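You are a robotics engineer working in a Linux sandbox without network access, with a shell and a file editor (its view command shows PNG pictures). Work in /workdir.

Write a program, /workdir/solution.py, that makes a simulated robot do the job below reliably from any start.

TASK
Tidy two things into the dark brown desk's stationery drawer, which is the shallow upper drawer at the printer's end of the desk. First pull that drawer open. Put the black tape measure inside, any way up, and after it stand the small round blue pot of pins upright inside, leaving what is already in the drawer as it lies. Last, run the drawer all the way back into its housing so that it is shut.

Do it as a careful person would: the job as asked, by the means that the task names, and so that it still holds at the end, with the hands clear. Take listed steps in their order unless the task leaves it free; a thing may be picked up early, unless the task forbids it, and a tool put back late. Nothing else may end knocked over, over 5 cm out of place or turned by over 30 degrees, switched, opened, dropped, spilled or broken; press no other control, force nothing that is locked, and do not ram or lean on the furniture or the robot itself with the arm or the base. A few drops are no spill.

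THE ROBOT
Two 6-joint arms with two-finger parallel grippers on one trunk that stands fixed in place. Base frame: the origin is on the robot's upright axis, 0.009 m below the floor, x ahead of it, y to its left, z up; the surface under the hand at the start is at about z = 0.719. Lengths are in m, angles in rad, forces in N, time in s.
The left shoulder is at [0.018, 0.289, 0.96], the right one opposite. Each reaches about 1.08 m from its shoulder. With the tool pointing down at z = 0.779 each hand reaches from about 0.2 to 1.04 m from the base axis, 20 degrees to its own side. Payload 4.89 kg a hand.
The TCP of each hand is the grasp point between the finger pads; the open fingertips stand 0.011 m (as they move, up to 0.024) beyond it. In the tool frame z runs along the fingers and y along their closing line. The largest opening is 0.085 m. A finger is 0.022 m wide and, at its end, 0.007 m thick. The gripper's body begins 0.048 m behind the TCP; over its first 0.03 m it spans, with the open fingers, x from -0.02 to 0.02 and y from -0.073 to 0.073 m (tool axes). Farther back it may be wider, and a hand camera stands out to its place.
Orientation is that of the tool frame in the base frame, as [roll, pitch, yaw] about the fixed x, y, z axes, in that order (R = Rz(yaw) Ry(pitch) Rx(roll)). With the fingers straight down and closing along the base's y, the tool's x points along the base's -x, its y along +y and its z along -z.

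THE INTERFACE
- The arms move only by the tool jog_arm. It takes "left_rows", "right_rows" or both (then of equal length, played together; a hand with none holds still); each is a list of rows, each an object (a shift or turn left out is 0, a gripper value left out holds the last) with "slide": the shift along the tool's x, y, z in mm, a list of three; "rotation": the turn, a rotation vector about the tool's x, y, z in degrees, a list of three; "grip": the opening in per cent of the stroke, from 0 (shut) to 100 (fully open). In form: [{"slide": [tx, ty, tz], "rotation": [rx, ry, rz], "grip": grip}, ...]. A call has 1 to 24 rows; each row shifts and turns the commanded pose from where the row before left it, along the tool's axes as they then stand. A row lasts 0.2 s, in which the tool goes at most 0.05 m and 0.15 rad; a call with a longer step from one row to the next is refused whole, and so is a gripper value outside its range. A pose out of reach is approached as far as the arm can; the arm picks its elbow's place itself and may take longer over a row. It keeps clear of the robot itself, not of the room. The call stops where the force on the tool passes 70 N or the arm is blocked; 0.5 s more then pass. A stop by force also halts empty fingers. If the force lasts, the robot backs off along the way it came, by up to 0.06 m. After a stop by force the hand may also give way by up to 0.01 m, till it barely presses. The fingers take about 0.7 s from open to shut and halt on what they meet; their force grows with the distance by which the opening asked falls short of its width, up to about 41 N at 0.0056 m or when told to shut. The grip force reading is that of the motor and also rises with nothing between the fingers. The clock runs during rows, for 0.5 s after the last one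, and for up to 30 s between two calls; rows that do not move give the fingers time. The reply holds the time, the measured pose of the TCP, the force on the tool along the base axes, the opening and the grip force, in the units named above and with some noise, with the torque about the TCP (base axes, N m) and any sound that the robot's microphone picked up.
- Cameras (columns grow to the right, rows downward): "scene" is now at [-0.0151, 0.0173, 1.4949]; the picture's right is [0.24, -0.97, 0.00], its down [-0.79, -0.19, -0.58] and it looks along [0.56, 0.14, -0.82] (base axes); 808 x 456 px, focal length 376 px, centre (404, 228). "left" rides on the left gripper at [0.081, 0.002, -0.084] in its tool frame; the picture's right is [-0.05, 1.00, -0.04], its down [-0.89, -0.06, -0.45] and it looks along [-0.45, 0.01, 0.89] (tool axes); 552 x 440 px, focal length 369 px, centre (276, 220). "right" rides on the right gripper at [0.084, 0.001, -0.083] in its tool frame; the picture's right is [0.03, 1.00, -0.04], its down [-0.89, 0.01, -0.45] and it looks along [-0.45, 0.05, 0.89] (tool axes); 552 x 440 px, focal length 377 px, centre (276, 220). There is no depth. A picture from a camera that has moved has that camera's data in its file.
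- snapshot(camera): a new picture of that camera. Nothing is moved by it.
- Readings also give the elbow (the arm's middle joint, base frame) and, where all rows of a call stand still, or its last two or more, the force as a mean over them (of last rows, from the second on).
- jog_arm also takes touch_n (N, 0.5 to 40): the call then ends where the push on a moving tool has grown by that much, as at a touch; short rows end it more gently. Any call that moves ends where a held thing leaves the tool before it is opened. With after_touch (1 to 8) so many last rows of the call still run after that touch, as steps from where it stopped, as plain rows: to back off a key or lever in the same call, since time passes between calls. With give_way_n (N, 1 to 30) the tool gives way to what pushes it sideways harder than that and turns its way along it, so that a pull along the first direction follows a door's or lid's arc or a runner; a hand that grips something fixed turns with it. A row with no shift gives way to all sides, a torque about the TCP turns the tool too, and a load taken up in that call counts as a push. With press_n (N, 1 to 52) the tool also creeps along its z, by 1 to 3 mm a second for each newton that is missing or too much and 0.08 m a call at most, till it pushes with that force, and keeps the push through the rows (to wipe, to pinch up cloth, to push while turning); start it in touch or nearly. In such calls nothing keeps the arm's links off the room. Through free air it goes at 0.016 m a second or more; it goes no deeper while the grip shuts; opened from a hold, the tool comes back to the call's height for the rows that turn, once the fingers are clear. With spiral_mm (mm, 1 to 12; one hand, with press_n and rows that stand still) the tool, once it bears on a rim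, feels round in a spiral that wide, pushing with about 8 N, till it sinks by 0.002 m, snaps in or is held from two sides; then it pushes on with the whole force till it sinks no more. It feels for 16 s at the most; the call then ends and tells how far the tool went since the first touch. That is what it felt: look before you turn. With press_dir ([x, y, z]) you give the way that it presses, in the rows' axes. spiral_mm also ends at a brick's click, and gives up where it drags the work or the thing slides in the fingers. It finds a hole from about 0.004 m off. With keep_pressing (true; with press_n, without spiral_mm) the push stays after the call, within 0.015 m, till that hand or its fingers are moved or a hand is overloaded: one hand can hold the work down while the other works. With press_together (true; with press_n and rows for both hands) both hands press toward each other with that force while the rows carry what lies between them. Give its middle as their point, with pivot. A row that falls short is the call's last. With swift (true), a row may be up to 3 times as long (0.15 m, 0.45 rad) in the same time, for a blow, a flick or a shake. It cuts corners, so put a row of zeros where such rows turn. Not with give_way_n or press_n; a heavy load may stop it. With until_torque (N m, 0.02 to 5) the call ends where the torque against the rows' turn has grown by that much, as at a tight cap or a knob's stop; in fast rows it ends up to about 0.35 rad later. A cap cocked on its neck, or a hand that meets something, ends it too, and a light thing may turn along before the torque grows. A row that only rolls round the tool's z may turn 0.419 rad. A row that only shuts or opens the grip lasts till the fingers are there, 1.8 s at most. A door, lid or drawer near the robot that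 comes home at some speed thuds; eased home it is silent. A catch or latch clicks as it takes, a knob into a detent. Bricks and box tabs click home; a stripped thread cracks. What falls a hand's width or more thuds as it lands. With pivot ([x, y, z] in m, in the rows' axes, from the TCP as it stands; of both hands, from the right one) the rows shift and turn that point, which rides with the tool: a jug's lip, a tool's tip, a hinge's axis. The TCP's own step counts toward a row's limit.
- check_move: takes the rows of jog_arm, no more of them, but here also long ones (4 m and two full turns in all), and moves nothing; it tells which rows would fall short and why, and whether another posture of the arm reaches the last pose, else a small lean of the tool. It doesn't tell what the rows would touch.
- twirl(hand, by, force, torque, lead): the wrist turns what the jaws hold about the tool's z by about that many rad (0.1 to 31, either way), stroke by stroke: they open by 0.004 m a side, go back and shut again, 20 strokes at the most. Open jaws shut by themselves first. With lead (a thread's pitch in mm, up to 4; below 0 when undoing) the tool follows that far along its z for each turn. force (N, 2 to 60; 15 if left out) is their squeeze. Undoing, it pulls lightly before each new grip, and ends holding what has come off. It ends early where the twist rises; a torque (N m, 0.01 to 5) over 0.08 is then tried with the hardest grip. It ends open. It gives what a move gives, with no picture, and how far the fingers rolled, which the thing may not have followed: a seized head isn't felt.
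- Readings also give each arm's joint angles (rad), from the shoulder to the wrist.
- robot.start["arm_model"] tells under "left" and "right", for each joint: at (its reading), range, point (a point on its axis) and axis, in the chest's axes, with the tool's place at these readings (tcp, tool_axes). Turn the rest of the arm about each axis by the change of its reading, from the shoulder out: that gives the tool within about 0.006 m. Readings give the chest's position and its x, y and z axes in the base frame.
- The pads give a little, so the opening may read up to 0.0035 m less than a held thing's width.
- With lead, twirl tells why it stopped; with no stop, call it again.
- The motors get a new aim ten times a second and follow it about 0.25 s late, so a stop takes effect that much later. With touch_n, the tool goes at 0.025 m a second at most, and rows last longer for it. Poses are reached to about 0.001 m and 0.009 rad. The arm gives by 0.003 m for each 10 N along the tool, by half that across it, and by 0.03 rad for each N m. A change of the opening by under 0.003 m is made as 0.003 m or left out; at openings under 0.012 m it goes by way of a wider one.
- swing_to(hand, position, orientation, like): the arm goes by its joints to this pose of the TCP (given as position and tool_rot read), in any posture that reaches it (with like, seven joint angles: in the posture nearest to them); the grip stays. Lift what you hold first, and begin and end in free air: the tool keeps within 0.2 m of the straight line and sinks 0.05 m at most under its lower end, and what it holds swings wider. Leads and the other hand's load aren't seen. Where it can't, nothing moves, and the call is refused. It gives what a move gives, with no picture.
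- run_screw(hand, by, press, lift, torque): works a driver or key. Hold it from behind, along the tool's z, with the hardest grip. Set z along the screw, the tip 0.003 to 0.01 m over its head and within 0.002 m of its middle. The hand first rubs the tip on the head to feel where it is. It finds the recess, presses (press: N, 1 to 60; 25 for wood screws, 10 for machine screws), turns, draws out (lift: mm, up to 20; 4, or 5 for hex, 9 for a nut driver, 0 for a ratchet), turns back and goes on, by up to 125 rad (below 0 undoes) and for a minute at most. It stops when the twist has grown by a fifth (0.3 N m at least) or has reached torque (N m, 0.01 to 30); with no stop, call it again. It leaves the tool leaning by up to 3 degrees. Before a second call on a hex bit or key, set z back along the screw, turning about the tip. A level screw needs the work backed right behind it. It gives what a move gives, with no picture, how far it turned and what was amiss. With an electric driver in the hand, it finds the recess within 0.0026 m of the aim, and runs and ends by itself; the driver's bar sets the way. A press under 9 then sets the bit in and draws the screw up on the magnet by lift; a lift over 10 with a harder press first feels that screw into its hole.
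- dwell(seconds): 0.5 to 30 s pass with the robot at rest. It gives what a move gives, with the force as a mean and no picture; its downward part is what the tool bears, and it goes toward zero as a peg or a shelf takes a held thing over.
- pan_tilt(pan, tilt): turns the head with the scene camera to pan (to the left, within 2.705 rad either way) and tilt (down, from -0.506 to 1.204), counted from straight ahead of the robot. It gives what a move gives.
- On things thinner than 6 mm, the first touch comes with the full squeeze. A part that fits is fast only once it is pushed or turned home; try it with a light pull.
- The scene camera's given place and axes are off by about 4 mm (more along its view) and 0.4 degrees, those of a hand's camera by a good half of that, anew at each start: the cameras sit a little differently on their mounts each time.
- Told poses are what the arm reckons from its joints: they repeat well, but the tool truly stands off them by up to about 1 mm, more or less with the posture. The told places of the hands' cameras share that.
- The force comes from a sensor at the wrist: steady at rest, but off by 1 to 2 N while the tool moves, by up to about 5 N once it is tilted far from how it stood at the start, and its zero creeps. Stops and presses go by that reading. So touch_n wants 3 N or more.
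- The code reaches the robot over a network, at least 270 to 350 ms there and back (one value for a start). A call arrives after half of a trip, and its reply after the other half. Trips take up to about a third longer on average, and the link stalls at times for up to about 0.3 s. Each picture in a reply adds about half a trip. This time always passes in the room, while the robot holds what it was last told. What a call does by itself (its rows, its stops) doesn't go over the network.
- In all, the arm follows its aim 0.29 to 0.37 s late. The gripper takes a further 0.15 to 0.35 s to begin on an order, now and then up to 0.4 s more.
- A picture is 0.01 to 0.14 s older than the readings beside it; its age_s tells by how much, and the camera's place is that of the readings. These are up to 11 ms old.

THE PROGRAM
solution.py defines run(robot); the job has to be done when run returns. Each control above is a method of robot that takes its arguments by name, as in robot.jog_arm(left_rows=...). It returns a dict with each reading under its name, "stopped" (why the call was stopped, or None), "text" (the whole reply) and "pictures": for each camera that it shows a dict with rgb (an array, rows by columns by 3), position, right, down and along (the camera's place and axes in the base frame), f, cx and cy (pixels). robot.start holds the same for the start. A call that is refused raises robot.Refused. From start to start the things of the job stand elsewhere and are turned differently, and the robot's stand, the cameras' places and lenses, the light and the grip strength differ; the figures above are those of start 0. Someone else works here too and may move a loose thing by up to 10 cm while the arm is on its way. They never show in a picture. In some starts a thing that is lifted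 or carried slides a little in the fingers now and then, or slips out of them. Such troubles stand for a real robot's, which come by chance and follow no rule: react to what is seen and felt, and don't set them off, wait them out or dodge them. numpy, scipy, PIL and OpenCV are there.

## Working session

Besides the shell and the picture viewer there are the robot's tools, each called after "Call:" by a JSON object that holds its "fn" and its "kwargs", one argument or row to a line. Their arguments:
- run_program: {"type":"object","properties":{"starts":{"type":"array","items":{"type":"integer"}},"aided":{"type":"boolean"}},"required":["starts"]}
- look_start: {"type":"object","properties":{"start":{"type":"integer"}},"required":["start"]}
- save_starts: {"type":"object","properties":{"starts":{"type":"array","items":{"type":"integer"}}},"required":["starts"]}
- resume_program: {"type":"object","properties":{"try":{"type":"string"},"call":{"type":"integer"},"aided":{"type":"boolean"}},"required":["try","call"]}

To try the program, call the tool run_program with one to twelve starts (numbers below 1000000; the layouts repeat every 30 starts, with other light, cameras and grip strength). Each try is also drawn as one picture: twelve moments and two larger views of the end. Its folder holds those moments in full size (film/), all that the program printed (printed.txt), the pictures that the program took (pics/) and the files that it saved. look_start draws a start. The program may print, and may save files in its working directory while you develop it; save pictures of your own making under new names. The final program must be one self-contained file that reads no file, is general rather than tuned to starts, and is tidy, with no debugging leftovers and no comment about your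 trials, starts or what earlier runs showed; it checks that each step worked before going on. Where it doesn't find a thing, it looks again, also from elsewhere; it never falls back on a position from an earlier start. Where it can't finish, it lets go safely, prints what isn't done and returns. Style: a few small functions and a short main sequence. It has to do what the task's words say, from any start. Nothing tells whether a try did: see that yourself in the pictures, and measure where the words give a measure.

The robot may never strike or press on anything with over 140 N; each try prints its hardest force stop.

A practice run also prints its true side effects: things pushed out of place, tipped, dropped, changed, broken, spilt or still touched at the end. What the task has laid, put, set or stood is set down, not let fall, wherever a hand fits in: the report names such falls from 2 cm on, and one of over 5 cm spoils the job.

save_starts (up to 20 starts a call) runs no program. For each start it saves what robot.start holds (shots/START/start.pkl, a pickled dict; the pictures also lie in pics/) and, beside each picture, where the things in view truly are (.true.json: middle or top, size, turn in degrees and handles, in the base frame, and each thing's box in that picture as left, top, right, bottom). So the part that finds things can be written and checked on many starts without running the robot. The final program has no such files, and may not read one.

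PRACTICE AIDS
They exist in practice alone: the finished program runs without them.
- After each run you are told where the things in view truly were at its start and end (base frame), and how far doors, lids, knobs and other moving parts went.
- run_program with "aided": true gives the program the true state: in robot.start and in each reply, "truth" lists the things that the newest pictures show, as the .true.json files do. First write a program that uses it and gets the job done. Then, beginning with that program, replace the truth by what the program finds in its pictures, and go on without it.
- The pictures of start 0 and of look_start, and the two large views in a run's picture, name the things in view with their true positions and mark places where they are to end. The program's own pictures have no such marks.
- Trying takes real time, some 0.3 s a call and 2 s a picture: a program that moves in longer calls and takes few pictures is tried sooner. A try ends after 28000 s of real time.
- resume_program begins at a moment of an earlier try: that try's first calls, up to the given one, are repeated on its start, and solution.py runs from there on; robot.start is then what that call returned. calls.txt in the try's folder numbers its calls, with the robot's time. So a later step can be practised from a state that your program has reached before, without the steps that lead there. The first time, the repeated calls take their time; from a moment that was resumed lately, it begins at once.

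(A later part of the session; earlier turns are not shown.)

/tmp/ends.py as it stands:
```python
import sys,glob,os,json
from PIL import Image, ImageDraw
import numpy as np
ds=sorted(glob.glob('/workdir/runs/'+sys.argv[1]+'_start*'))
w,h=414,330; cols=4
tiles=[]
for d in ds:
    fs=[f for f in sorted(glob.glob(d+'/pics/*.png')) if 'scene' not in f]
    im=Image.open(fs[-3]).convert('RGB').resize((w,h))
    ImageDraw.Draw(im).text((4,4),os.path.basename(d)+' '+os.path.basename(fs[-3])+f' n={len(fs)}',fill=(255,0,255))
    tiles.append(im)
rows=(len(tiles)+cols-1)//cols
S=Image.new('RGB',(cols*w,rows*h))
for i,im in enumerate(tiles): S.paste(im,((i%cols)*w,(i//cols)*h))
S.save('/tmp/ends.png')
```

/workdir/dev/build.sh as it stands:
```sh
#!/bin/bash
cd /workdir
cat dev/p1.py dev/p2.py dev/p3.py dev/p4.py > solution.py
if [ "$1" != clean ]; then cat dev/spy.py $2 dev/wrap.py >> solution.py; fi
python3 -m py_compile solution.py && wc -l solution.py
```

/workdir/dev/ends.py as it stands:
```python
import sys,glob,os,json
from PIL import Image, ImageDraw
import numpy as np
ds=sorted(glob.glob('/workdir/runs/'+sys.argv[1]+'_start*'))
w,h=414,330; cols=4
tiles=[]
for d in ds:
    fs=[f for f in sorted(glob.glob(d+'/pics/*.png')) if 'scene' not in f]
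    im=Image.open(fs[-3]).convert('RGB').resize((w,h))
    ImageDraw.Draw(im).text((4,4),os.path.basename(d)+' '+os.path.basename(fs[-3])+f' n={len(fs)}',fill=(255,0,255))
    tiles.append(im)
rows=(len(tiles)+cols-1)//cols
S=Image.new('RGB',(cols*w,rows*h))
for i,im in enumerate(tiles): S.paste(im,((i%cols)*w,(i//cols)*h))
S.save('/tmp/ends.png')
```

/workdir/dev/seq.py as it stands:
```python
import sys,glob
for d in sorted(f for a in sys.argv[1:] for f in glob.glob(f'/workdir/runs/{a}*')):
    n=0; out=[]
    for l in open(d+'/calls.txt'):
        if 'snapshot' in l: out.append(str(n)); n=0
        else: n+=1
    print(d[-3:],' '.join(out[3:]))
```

```bash
cd /workdir && python3 dev/seq.py 044 && sed -i 's/w,h=414,330; cols=4/w,h=300,240; cols=5/' dev/ends.py && python3 dev/ends.py 044
```

```text
330 1 1 1 1 8 1 1 1 1 13 1 1 1 1 13 1 10 1
331 1 1 1 8 1 1 1 1 13 1 1 1 1 13 1 10 1
332 1 1 1 1 7 8 1 1 1 1 1 4 3 1 17 1 1 1 1 13 1 10 1
333 1 1 1 8 1 1 1 5 1 15 1 1 3 1 1 13 1 11 1
334 1 1 1 1 8 1 1 1 1 13 1 1 1 1 8 1 4 13 1 10 1
335 1 1 1 8 1 1 3 1 13 1 1 1 1 13 1 10 1
336 1 1 1 8 1 1 1 3 13 1 1 1 1 13 1 10 1
337 1 1 1 1 8 1 1 1 1 13 1 1 1 1 13 1 10 1
338 1 1 1 1 8 1 1 1 1 13 1 1 1 1 8 1 1 13 1 10 1
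339 1 1 1 8 1 1 1 1 1 13 1 1 1 1 4 3 1 6 13 1 11 1
```

View /tmp/ends.png

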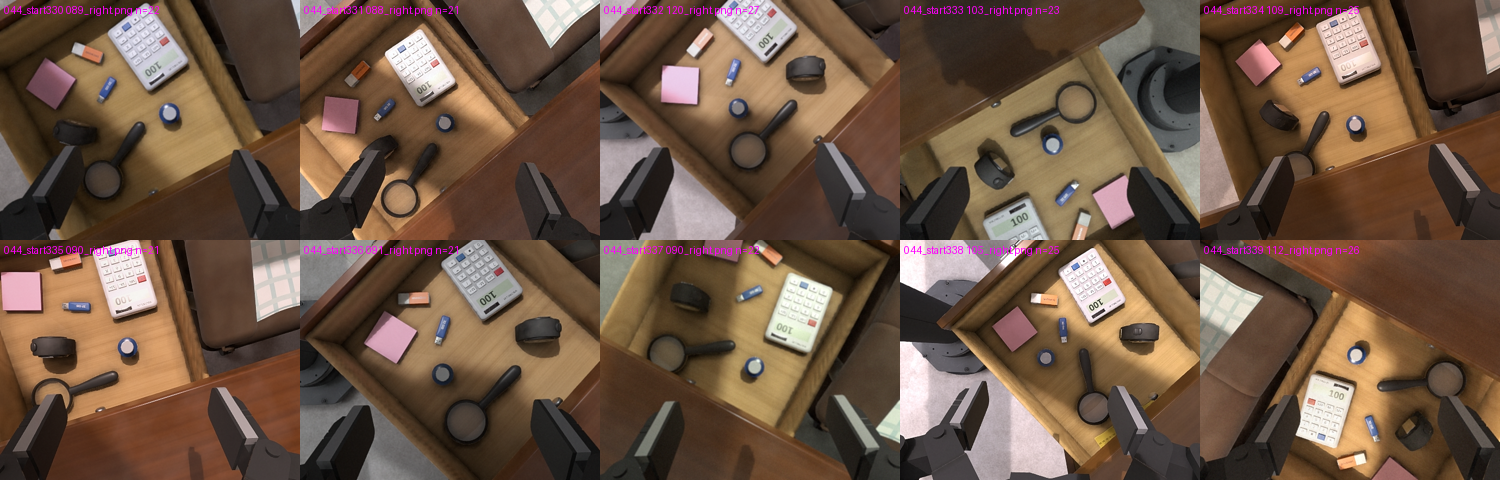

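```bash
cd /workdir && sed -n 13,30p runs/044_start332/calls.txt | sed 's/ s jog_arm/j/;s/ s snapshot/S/' | tr '\n' ';'; echo; sed -n 13,30p runs/042_start355/calls.txt | sed 's/ s jog_arm/j/;s/ s snapshot/S/' | tr '\n' ';'; cat > solution.py <<'EOF'
def run(robot):
    s = robot.start
    print({k[6:]: s[k] for k in s if k.startswith("right") and "elbow" not in k and "joint" not in k}, s["stopped"], s.get("heard"))
EOF
```

```text
13 29.7j;14 30.1S;15 32.2j;16 34.5j;17 36.8j;18 42.4j;19 46.2j;20 47.6j;21 49.5j;22 49.9S;23 52.0j;24 54.1j;25 56.6j;26 58.1j;27 60.5j;28 62.0j;29 64.5j;30 68.2j;
13 29.9j;14 30.2S;15 32.4j;16 34.6j;17 37.1j;18 43.2j;19 47.1j;20 48.5j;21 50.3j;22 50.7S;23 52.9j;24 55.1j;25 57.6j;26 58.8j;27 60.6j;28 62.1j;29 64.7j;30 68.4j;
```

Call:
{"fn": "resume_program", "kwargs": {
  "try": "044_start332",
  "call": 17
}}

```text
start 332: the program ran to its end; ended at 37 s after 0 calls; force stops 0; side effects: desk right top is still touched; picture: runs/045_start332/film.png
truly, at the start (base frame, m): desk right top drawer middle [0.84, -0.398, 0.566], slid to 0.0 (shut 0.0, open 0.38); tape measure middle [1.006, -0.464, 0.753], turned -85.0 degrees; pot of pins middle [0.884, -0.317, 0.742], turned -99.0 degrees
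truly, at the end (base frame, m): desk right top drawer middle [0.84, -0.398, 0.566], slid to -0.0 (shut 0.0, open 0.38); tape measure middle [1.006, -0.464, 0.753], turned -85.0 degrees; desk right writing slide middle [0.859, -0.421, 0.67], slid to 0.0 (shut 0.0, open 0.3); wire spool middle [0.996, -0.266, 0.744], turned -51.0 degrees; desk right file drawer middle [0.832, -0.389, 0.341], slid to 0.0 (shut 0.0, open 0.4)
truly, parts that move: desk right top drawer slides from 0 (shut) to 380 (open) mm: 0 at the start, 0 to 0 on the way, -0 at the end; desk right writing slide slides from 0 (shut) to 300 (open) mm: 0 at the start, 0 to 0 on the way, 0 at the end; desk right file drawer slides from 0 (shut) to 400 (open) mm: 0 at the start, 0 to 0 on the way, 0 at the end
{'position': [0.6925, -0.2178, 0.6108], 'tool_rot': [3.136, 0.641, 2.248], 'contact_force': [-2.9, -3.3, 1.3], 'ft_torque': [0.55, -0.36, 0.38], 'gripper_width': 0.0697, 'grasp_force': 40.4} None None
```

Call:
{"fn": "resume_program", "kwargs": {
  "try": "044_start332",
  "call": 18
}}

```text
start 332: the program ran to its end; ended at 43 s after 0 calls; force stops 0; side effects: desk right top is still touched; picture: runs/046_start332/film.png
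truly, at the start (base frame, m): desk right top drawer middle [0.84, -0.398, 0.566], slid to 0.0 (shut 0.0, open 0.38); tape measure middle [1.006, -0.464, 0.753], turned -85.0 degrees; pot of pins middle [0.884, -0.317, 0.742], turned -99.0 degrees
truly, at the end (base frame, m): desk right top drawer middle [0.618, -0.126, 0.566], slid to 0.3513 (shut 0.0, open 0.38); tape measure middle [1.006, -0.464, 0.753], turned -85.0 degrees; pot of pins middle [0.884, -0.317, 0.742], turned -99.0 degrees; eraser middle [0.527, -0.029, 0.546], turned -138.0 degrees; sticky notes middle [0.474, -0.11, 0.545], turned -101.0 degrees; usb stick middle [0.587, -0.097, 0.545], turned -118.0 degrees
truly, parts that move: desk right top drawer slides from 0 (shut) to 380 (open) mm: 0 at the start, 0 to 351.3 on the way, 351.3 at the end; desk right writing slide slides from 0 (shut) to 300 (open) mm: 0 at the start, 0 to 0 on the way, 0 at the end; desk right file drawer slides from 0 (shut) to 400 (open) mm: 0 at the start, 0 to 0 on the way, 0 at the end
{'position': [0.4766, 0.0704, 0.6169], 'tool_rot': [-3.038, 0.07, 2.051], 'contact_force': [14.4, 20.1, -6.0], 'ft_torque': [0.05, 0.1, -0.21], 'gripper_width': 0.0452, 'grasp_force': 28.6} stopped in row 24 (right hand): the held thing left the tool; the commanded pose is now the measured one None
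```

```bash
cd /workdir && dev/build.sh clean && cmp solution.py dev/solution_v042.py.txt && echo same
```

```text
911 solution.py
same
```

```bash
cd /workdir && cmp solution.py dev/solution_v042.py.txt && echo same && wc -l solution.py && grep -n "open(\|truth\|Spy\|pickle\|print(" solution.py
```

```text
same
911 solution.py
908:        print("Done: both things are in the drawer, and it is shut.")
910:        print(f"Stopped, as {trouble}. Not done: {', '.join(to_do)}.")
```

Call:
{"fn": "run_program", "kwargs": {
  "starts": [340,341,342,343,344,345,346,347,348,349]
}}

```text
start 340: the program ran to its end; ended at 204 s after 83 calls; force stops 0; side effects: none; picture: runs/047_start340/film.png
truly, at the start (base frame, m): desk right top drawer middle [0.805, -0.366, 0.556], slid to 0.0 (shut 0.0, open 0.38); tape measure middle [0.644, -0.321, 0.742], turned -25.0 degrees; pot of pins middle [0.764, -0.34, 0.731], turned -177.0 degrees; copy holder middle [0.928, -0.657, 1.013], turned -140.0 degrees; desk right writing slide middle [0.824, -0.388, 0.66], slid to 0.0 (shut 0.0, open 0.3)
truly, at the end (base frame, m): desk right top drawer middle [0.805, -0.366, 0.556], slid to 0.0 (shut 0.0, open 0.38); tape measure middle [0.854, -0.389, 0.563], turned -19.0 degrees; pot of pins middle [0.746, -0.442, 0.552], turned -180.0 degrees; sticky notes middle [0.66, -0.353, 0.535], turned -114.0 degrees; desk right writing slide middle [0.824, -0.388, 0.66], slid to 0.0 (shut 0.0, open 0.3); calculator middle [0.828, -0.231, 0.54], turned -147.0 degrees; wire spool middle [1.024, -0.174, 0.734], turned -50.0 degrees
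truly, parts that move: desk right top drawer slides from 0 (shut) to 380 (open) mm: 0 at the start, 0 to 369.2 on the way, 0 at the end; desk right writing slide slides from 0 (shut) to 300 (open) mm: 0 at the start, 0 to 0 on the way, 0 at the end; desk right file drawer slides from 0 (shut) to 400 (open) mm: 0 at the start, 0 to 0 on the way, 0 at the end; stapler arm turns from 0 (shut) to 9 (open) degrees: -0 at the start, -0 to -0 on the way, -0 at the end
Done: both things are in the drawer, and it is shut.

start 341: the program ran to its end; ended at 218 s after 91 calls; force stops 0; side effects: none; picture: runs/047_start341/film.png
truly, at the start (base frame, m): desk right top drawer middle [0.789, -0.298, 0.548], slid to 0.0 (shut 0.0, open 0.38); tape measure middle [0.822, -0.27, 0.734], turned 17.0 degrees; pot of pins middle [0.677, -0.448, 0.723], turned 125.0 degrees; copy holder middle [0.927, -0.582, 1.005], turned -137.0 degrees
truly, at the end (base frame, m): desk right top drawer middle [0.789, -0.298, 0.548], slid to -0.0 (shut 0.0, open 0.38); tape measure middle [0.892, -0.29, 0.555], turned 14.0 degrees; pot of pins middle [0.727, -0.382, 0.544], turned 124.0 degrees; sticky notes middle [0.631, -0.292, 0.527], turned -148.0 degrees; desk right writing slide middle [0.81, -0.319, 0.652], slid to 0.0 (shut 0.0, open 0.3); calculator middle [0.804, -0.163, 0.532], turned -139.0 degrees; wire spool middle [0.95, -0.14, 0.726], turned -47.0 degrees
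truly, parts that move: desk right top drawer slides from 0 (shut) to 380 (open) mm: 0 at the start, 0 to 363 on the way, -0 at the end; desk right writing slide slides from 0 (shut) to 300 (open) mm: 0 at the start, 0 to 0 on the way, 0 at the end; desk right file drawer slides from 0 (shut) to 400 (open) mm: 0 at the start, 0 to 0 on the way, 0 at the end; stapler arm turns from 0 (shut) to 9 (open) degrees: -0 at the start, -0 to -0 on the way, -0 at the end; desk lamp head turns from -20 (shut) to 30 (open) degrees: 0.3 at the start, 0.3 to 0.3 on the way, 0.3 at the end; printer power switch turns from 0 (shut) to 18 (open) degrees: -0 at the start, -0 to -0 on the way, -0 at the end
Done: both things are in the drawer, and it is shut.

start 342: the program ran to its end; ended at 200 s after 81 calls; force stops 0; side effects: none; picture: runs/047_start342/film.png
truly, at the start (base frame, m): desk right top drawer middle [0.819, -0.255, 0.548], slid to 0.0 (shut 0.0, open 0.38); tape measure middle [0.916, -0.317, 0.734], turned 64.0 degrees; pot of pins middle [0.739, -0.373, 0.723], turned -27.0 degrees; copy holder middle [0.965, -0.535, 1.005], turned -135.0 degrees; desk right writing slide middle [0.84, -0.276, 0.652], slid to 0.0 (shut 0.0, open 0.3)
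truly, at the end (base frame, m): desk right top drawer middle [0.819, -0.255, 0.548], slid to 0.0 (shut 0.0, open 0.38); tape measure middle [0.857, -0.286, 0.555], turned 61.0 degrees; pot of pins middle [0.752, -0.307, 0.544], turned -31.0 degrees; desk right writing slide middle [0.84, -0.276, 0.652], slid to 0.0 (shut 0.0, open 0.3); calculator middle [0.838, -0.125, 0.532], turned -131.0 degrees; usb stick middle [0.78, -0.228, 0.526], turned -179.0 degrees; wire spool middle [0.977, -0.091, 0.726], turned -45.0 degrees
truly, parts that move: desk right top drawer slides from 0 (shut) to 380 (open) mm: 0 at the start, 0 to 362.4 on the way, 0 at the end; desk right writing slide slides from 0 (shut) to 300 (open) mm: 0 at the start, 0 to 0 on the way, 0 at the end; desk right file drawer slides from 0 (shut) to 400 (open) mm: 0 at the start, 0 to 0 on the way, 0 at the end; stapler arm turns from 0 (shut) to 9 (open) degrees: -0 at the start, -0 to -0 on the way, -0 at the end; printer power switch turns from 0 (shut) to 18 (open) degrees: -0 at the start, -0 to -0 on the way, -0 at the end
Done: both things are in the drawer, and it is shut.

start 343: the program ran to its end; ended at 200 s after 83 calls; force stops 0; side effects: none; picture: runs/047_start343/film.png
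truly, at the start (base frame, m): desk right top drawer middle [0.886, -0.304, 0.555], slid to 0.0 (shut 0.0, open 0.38); tape measure middle [0.815, -0.39, 0.742], turned -163.0 degrees; pot of pins middle [0.903, -0.347, 0.731], turned 94.0 degrees; desk right writing slide middle [0.907, -0.325, 0.66], slid to 0.0 (shut 0.0, open 0.3)
truly, at the end (base frame, m): desk right top drawer middle [0.886, -0.304, 0.555], slid to -0.0 (shut 0.0, open 0.38); pot of pins middle [0.899, -0.298, 0.552], turned 155.0 degrees; sticky notes middle [0.742, -0.296, 0.534], turned -113.0 degrees; wire spool middle [1.019, -0.169, 0.733], turned -46.0 degrees; desk right writing slide middle [0.907, -0.325, 0.66], slid to 0.0 (shut 0.0, open 0.3); calculator middle [0.895, -0.186, 0.539], turned -103.0 degrees
truly, parts that move: desk right top drawer slides from 0 (shut) to 380 (open) mm: 0 at the start, 0 to 367.5 on the way, -0 at the end; desk right writing slide slides from 0 (shut) to 300 (open) mm: 0 at the start, 0 to 0 on the way, 0 at the end; desk right file drawer slides from 0 (shut) to 400 (open) mm: 0 at the start, 0 to 0 on the way, 0 at the end; stapler arm turns from 0 (shut) to 9 (open) degrees: -0 at the start, -0 to -0 on the way, -0 at the end; printer power switch turns from 0 (shut) to 18 (open) degrees: -0 at the start, -0 to -0 on the way, -0 at the end
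Done: both things are in the drawer, and it is shut.

start 344: the program ran to its end; ended at 295 s after 122 calls; force stops 0; side effects: none; picture: runs/047_start344/film.png
truly, at the start (base frame, m): desk right top drawer middle [0.877, -0.216, 0.562], slid to 0.0 (shut 0.0, open 0.38); tape measure middle [0.79, -0.077, 0.748], turned 20.0 degrees; pot of pins middle [0.698, -0.186, 0.737], turned -77.0 degrees; copy holder middle [1.049, -0.481, 1.019], turned -129.0 degrees
truly, at the end (base frame, m): desk right top drawer middle [0.877, -0.216, 0.562], slid to -0.0 (shut 0.0, open 0.38); tape measure middle [0.84, -0.299, 0.569], turned -9.0 degrees; pot of pins middle [0.963, -0.208, 0.558], turned -68.0 degrees; wire spool middle [0.988, -0.074, 0.74], turned -39.0 degrees; desk right writing slide middle [0.899, -0.235, 0.666], slid to 0.0 (shut 0.0, open 0.3); calculator middle [0.885, -0.095, 0.546], turned -133.0 degrees
truly, parts that move: desk right top drawer slides from 0 (shut) to 380 (open) mm: 0 at the start, 0 to 365.4 on the way, -0 at the end; desk right writing slide slides from 0 (shut) to 300 (open) mm: 0 at the start, 0 to 0 on the way, 0 at the end; desk right file drawer slides from 0 (shut) to 400 (open) mm: 0 at the start, 0 to 0 on the way, 0 at the end; stapler arm turns from 0 (shut) to 9 (open) degrees: -0 at the start, -0 to -0 on the way, -0 at the end
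Done: both things are in the drawer, and it is shut.

start 345: the program ran to its end; ended at 217 s after 86 calls; force stops 0; side effects: none; picture: runs/047_start345/film.png
truly, at the start (base frame, m): desk right top drawer middle [0.79, -0.267, 0.562], slid to 0.0 (shut 0.0, open 0.38); tape measure middle [1.02, -0.037, 0.748], turned 91.0 degrees; pot of pins middle [0.718, -0.337, 0.737], turned -104.0 degrees; copy holder middle [0.944, -0.544, 1.019], turned -134.0 degrees; desk right writing slide middle [0.812, -0.288, 0.666], slid to 0.0 (shut 0.0, open 0.3)
truly, at the end (base frame, m): desk right top drawer middle [0.79, -0.267, 0.562], slid to -0.0 (shut 0.0, open 0.38); tape measure middle [0.901, -0.274, 0.569], turned 56.0 degrees; pot of pins middle [0.717, -0.304, 0.558], turned -102.0 degrees; desk right writing slide middle [0.812, -0.288, 0.666], slid to 0.0 (shut 0.0, open 0.3); calculator middle [0.804, -0.139, 0.546], turned -130.0 degrees; wire spool middle [0.968, 0.06, 0.74], turned -44.0 degrees
truly, parts that move: desk right top drawer slides from 0 (shut) to 380 (open) mm: 0 at the start, 0 to 369.6 on the way, -0 at the end; desk right writing slide slides from 0 (shut) to 300 (open) mm: 0 at the start, 0 to 0 on the way, 0 at the end; desk right file drawer slides from 0 (shut) to 400 (open) mm: 0 at the start, 0 to 0 on the way, 0 at the end; desk lamp power switch turns from 0 (shut) to 18 (open) degrees: -0 at the start, -0 to -0 on the way, -0 at the end; stapler arm turns from 0 (shut) to 9 (open) degrees: -0 at the start, -0 to -0 on the way, -0 at the end; printer power switch turns from 0 (shut) to 18 (open) degrees: -0 at the start, -0 to -0 on the way, -0 at the end
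Done: both things are in the drawer, and it is shut.

start 346: the program ran to its end; ended at 213 s after 81 calls; force stops 0; side effects: none; picture: runs/047_start346/film.png
truly, at the start (base frame, m): desk right top drawer middle [0.835, -0.281, 0.566], slid to 0.0 (shut 0.0, open 0.38); tape measure middle [0.959, 0.027, 0.752], turned 97.0 degrees; pot of pins middle [0.666, -0.212, 0.741], turned 132.0 degrees
truly, at the end (base frame, m): desk right top drawer middle [0.835, -0.281, 0.566], slid to 0.0 (shut 0.0, open 0.38); tape measure middle [0.777, -0.338, 0.573], turned -167.0 degrees; pot of pins middle [0.918, -0.288, 0.562], turned 134.0 degrees; desk right writing slide middle [0.855, -0.302, 0.67], slid to 0.0 (shut 0.0, open 0.3); calculator middle [0.864, -0.154, 0.55], turned -139.0 degrees; wire spool middle [1.058, 0.01, 0.744], turned -48.0 degrees
truly, parts that move: desk right top drawer slides from 0 (shut) to 380 (open) mm: 0 at the start, 0 to 366 on the way, 0 at the end; desk right writing slide slides from 0 (shut) to 300 (open) mm: 0 at the start, 0 to 0 on the way, 0 at the end; desk right file drawer slides from 0 (shut) to 400 (open) mm: 0 at the start, 0 to 0 on the way, 0 at the end; stapler arm turns from 0 (shut) to 9 (open) degrees: -0 at the start, -0 to -0 on the way, -0 at the end
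Done: both things are in the drawer, and it is shut.

start 347: the program ran to its end; ended at 252 s after 93 calls; force stops 0; side effects: none; picture: runs/047_start347/film.png
truly, at the start (base frame, m): desk right top drawer middle [0.742, -0.287, 0.547], slid to 0.0 (shut 0.0, open 0.38); tape measure middle [0.9, -0.38, 0.734], turned 96.0 degrees; pot of pins middle [1.037, -0.35, 0.723], turned -175.0 degrees; copy holder middle [0.682, -0.597, 1.004], turned -174.0 degrees; desk right writing slide middle [0.745, -0.316, 0.651], slid to 0.0 (shut 0.0, open 0.3)
truly, at the end (base frame, m): desk right top drawer middle [0.742, -0.287, 0.547], slid to 0.0 (shut 0.0, open 0.38); desk right writing slide middle [0.745, -0.316, 0.651], slid to 0.0 (shut 0.0, open 0.3)
truly, parts that move: desk right top drawer slides from 0 (shut) to 380 (open) mm: 0 at the start, 0 to 367.5 on the way, 0 at the end; desk right writing slide slides from 0 (shut) to 300 (open) mm: 0 at the start, 0 to 0 on the way, 0 at the end; desk right file drawer slides from 0 (shut) to 400 (open) mm: 0 at the start, 0 to 0 on the way, 0 at the end
Done: both things are in the drawer, and it is shut.

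start 348: the program ran to its end; ended at 262 s after 107 calls; force stops 0; side effects: none; picture: runs/047_start348/film.png
truly, at the start (base frame, m): desk right top drawer middle [0.786, -0.342, 0.558], slid to 0.0 (shut 0.0, open 0.38); tape measure middle [0.943, -0.114, 0.744], turned 92.0 degrees; pot of pins middle [0.862, -0.345, 0.733], turned -22.0 degrees; desk right writing slide middle [0.806, -0.364, 0.662], slid to 0.0 (shut 0.0, open 0.3); copy holder middle [0.92, -0.628, 1.015], turned -137.0 degrees
truly, at the end (base frame, m): desk right top drawer middle [0.786, -0.342, 0.558], slid to 0.0 (shut 0.0, open 0.38); tape measure middle [0.724, -0.406, 0.565], turned 87.0 degrees; pot of pins middle [0.899, -0.348, 0.554], turned 62.0 degrees; sticky notes middle [0.638, -0.332, 0.537], turned -111.0 degrees; desk right writing slide middle [0.806, -0.364, 0.662], slid to 0.0 (shut 0.0, open 0.3); calculator middle [0.811, -0.223, 0.542], turned -147.0 degrees
truly, parts that move: desk right top drawer slides from 0 (shut) to 380 (open) mm: 0 at the start, 0 to 365 on the way, 0 at the end; desk right writing slide slides from 0 (shut) to 300 (open) mm: 0 at the start, 0 to 0 on the way, 0 at the end; desk right file drawer slides from 0 (shut) to 400 (open) mm: 0 at the start, 0 to 0 on the way, 0 at the end; stapler arm turns from 0 (shut) to 9 (open) degrees: -0 at the start, -0 to -0 on the way, -0 at the end; desk lamp power switch turns from 0 (shut) to 18 (open) degrees: -0 at the start, -0 to -0 on the way, -0 at the end
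Done: both things are in the drawer, and it is shut.

start 349: the program ran to its end; ended at 251 s after 99 calls; force stops 0; side effects: none; picture: runs/047_start349/film.png
truly, at the start (base frame, m): desk right top drawer middle [0.874, -0.24, 0.552], slid to 0.0 (shut 0.0, open 0.38); tape measure middle [1.024, -0.167, 0.739], turned -81.0 degrees; pot of pins middle [0.8, -0.08, 0.728], turned 78.0 degrees; copy holder middle [1.039, -0.509, 1.009], turned -131.0 degrees; desk right writing slide middle [0.896, -0.259, 0.656], slid to 0.0 (shut 0.0, open 0.3)
truly, at the end (base frame, m): desk right top drawer middle [0.874, -0.24, 0.552], slid to 0.0 (shut 0.0, open 0.38); tape measure middle [0.856, -0.292, 0.56], turned -85.0 degrees; pot of pins middle [0.977, -0.218, 0.549], turned 85.0 degrees; desk right writing slide middle [0.896, -0.259, 0.656], slid to 0.0 (shut 0.0, open 0.3); calculator middle [0.894, -0.108, 0.536], turned -128.0 degrees
truly, parts that move: desk right top drawer slides from 0 (shut) to 380 (open) mm: 0 at the start, 0 to 367.3 on the way, 0 at the end; desk right writing slide slides from 0 (shut) to 300 (open) mm: 0 at the start, 0 to 0 on the way, 0 at the end; desk right file drawer slides from 0 (shut) to 400 (open) mm: 0 at the start, 0 to 0 on the way, 0 at the end; stapler arm turns from 0 (shut) to 9 (open) degrees: -0 at the start, -0 to -0 on the way, -0 at the end
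Done: both things are in the drawer, and it is shut.
```

```bash
cd /workdir && cmp solution.py dev/solution_v042.py.txt && echo same && python3 dev/seq.py 047; python3 dev/ends.py 047; ls runs | tail -15
```

```text
same
340 1 1 1 1 8 1 1 1 1 13 1 1 1 1 13 1 10 1
341 1 1 1 1 8 1 1 3 1 13 1 1 1 1 1 1 1 13 1 10 1
342 1 1 1 8 1 1 1 1 13 1 1 1 1 13 1 10 1
343 1 1 1 1 8 1 1 1 1 13 1 1 1 1 13 1 10 1
344 1 1 1 1 8 1 1 1 2 8 1 10 1 1 8 1 14 1 1 1 1 13 1 10 1
345 1 1 1 1 8 1 1 1 4 13 1 1 1 1 13 1 10 1
346 1 1 1 8 1 1 1 1 13 1 1 1 1 13 1 10 1
347 1 3 1 8 3 1 4 1 13 1 3 1 1 13 1 13 1
348 1 1 1 8 1 1 1 1 9 1 1 8 1 14 1 1 1 1 13 1 10 1
349 1 1 1 1 8 1 1 1 4 13 1 1 1 1 8 1 1 13 1 10 1
044_start337
044_start338
044_start339
045_start332
046_start332
047_start340
047_start341
047_start342
047_start343
047_start344
047_start345
047_start346
047_start347
047_start348
047_start349
```

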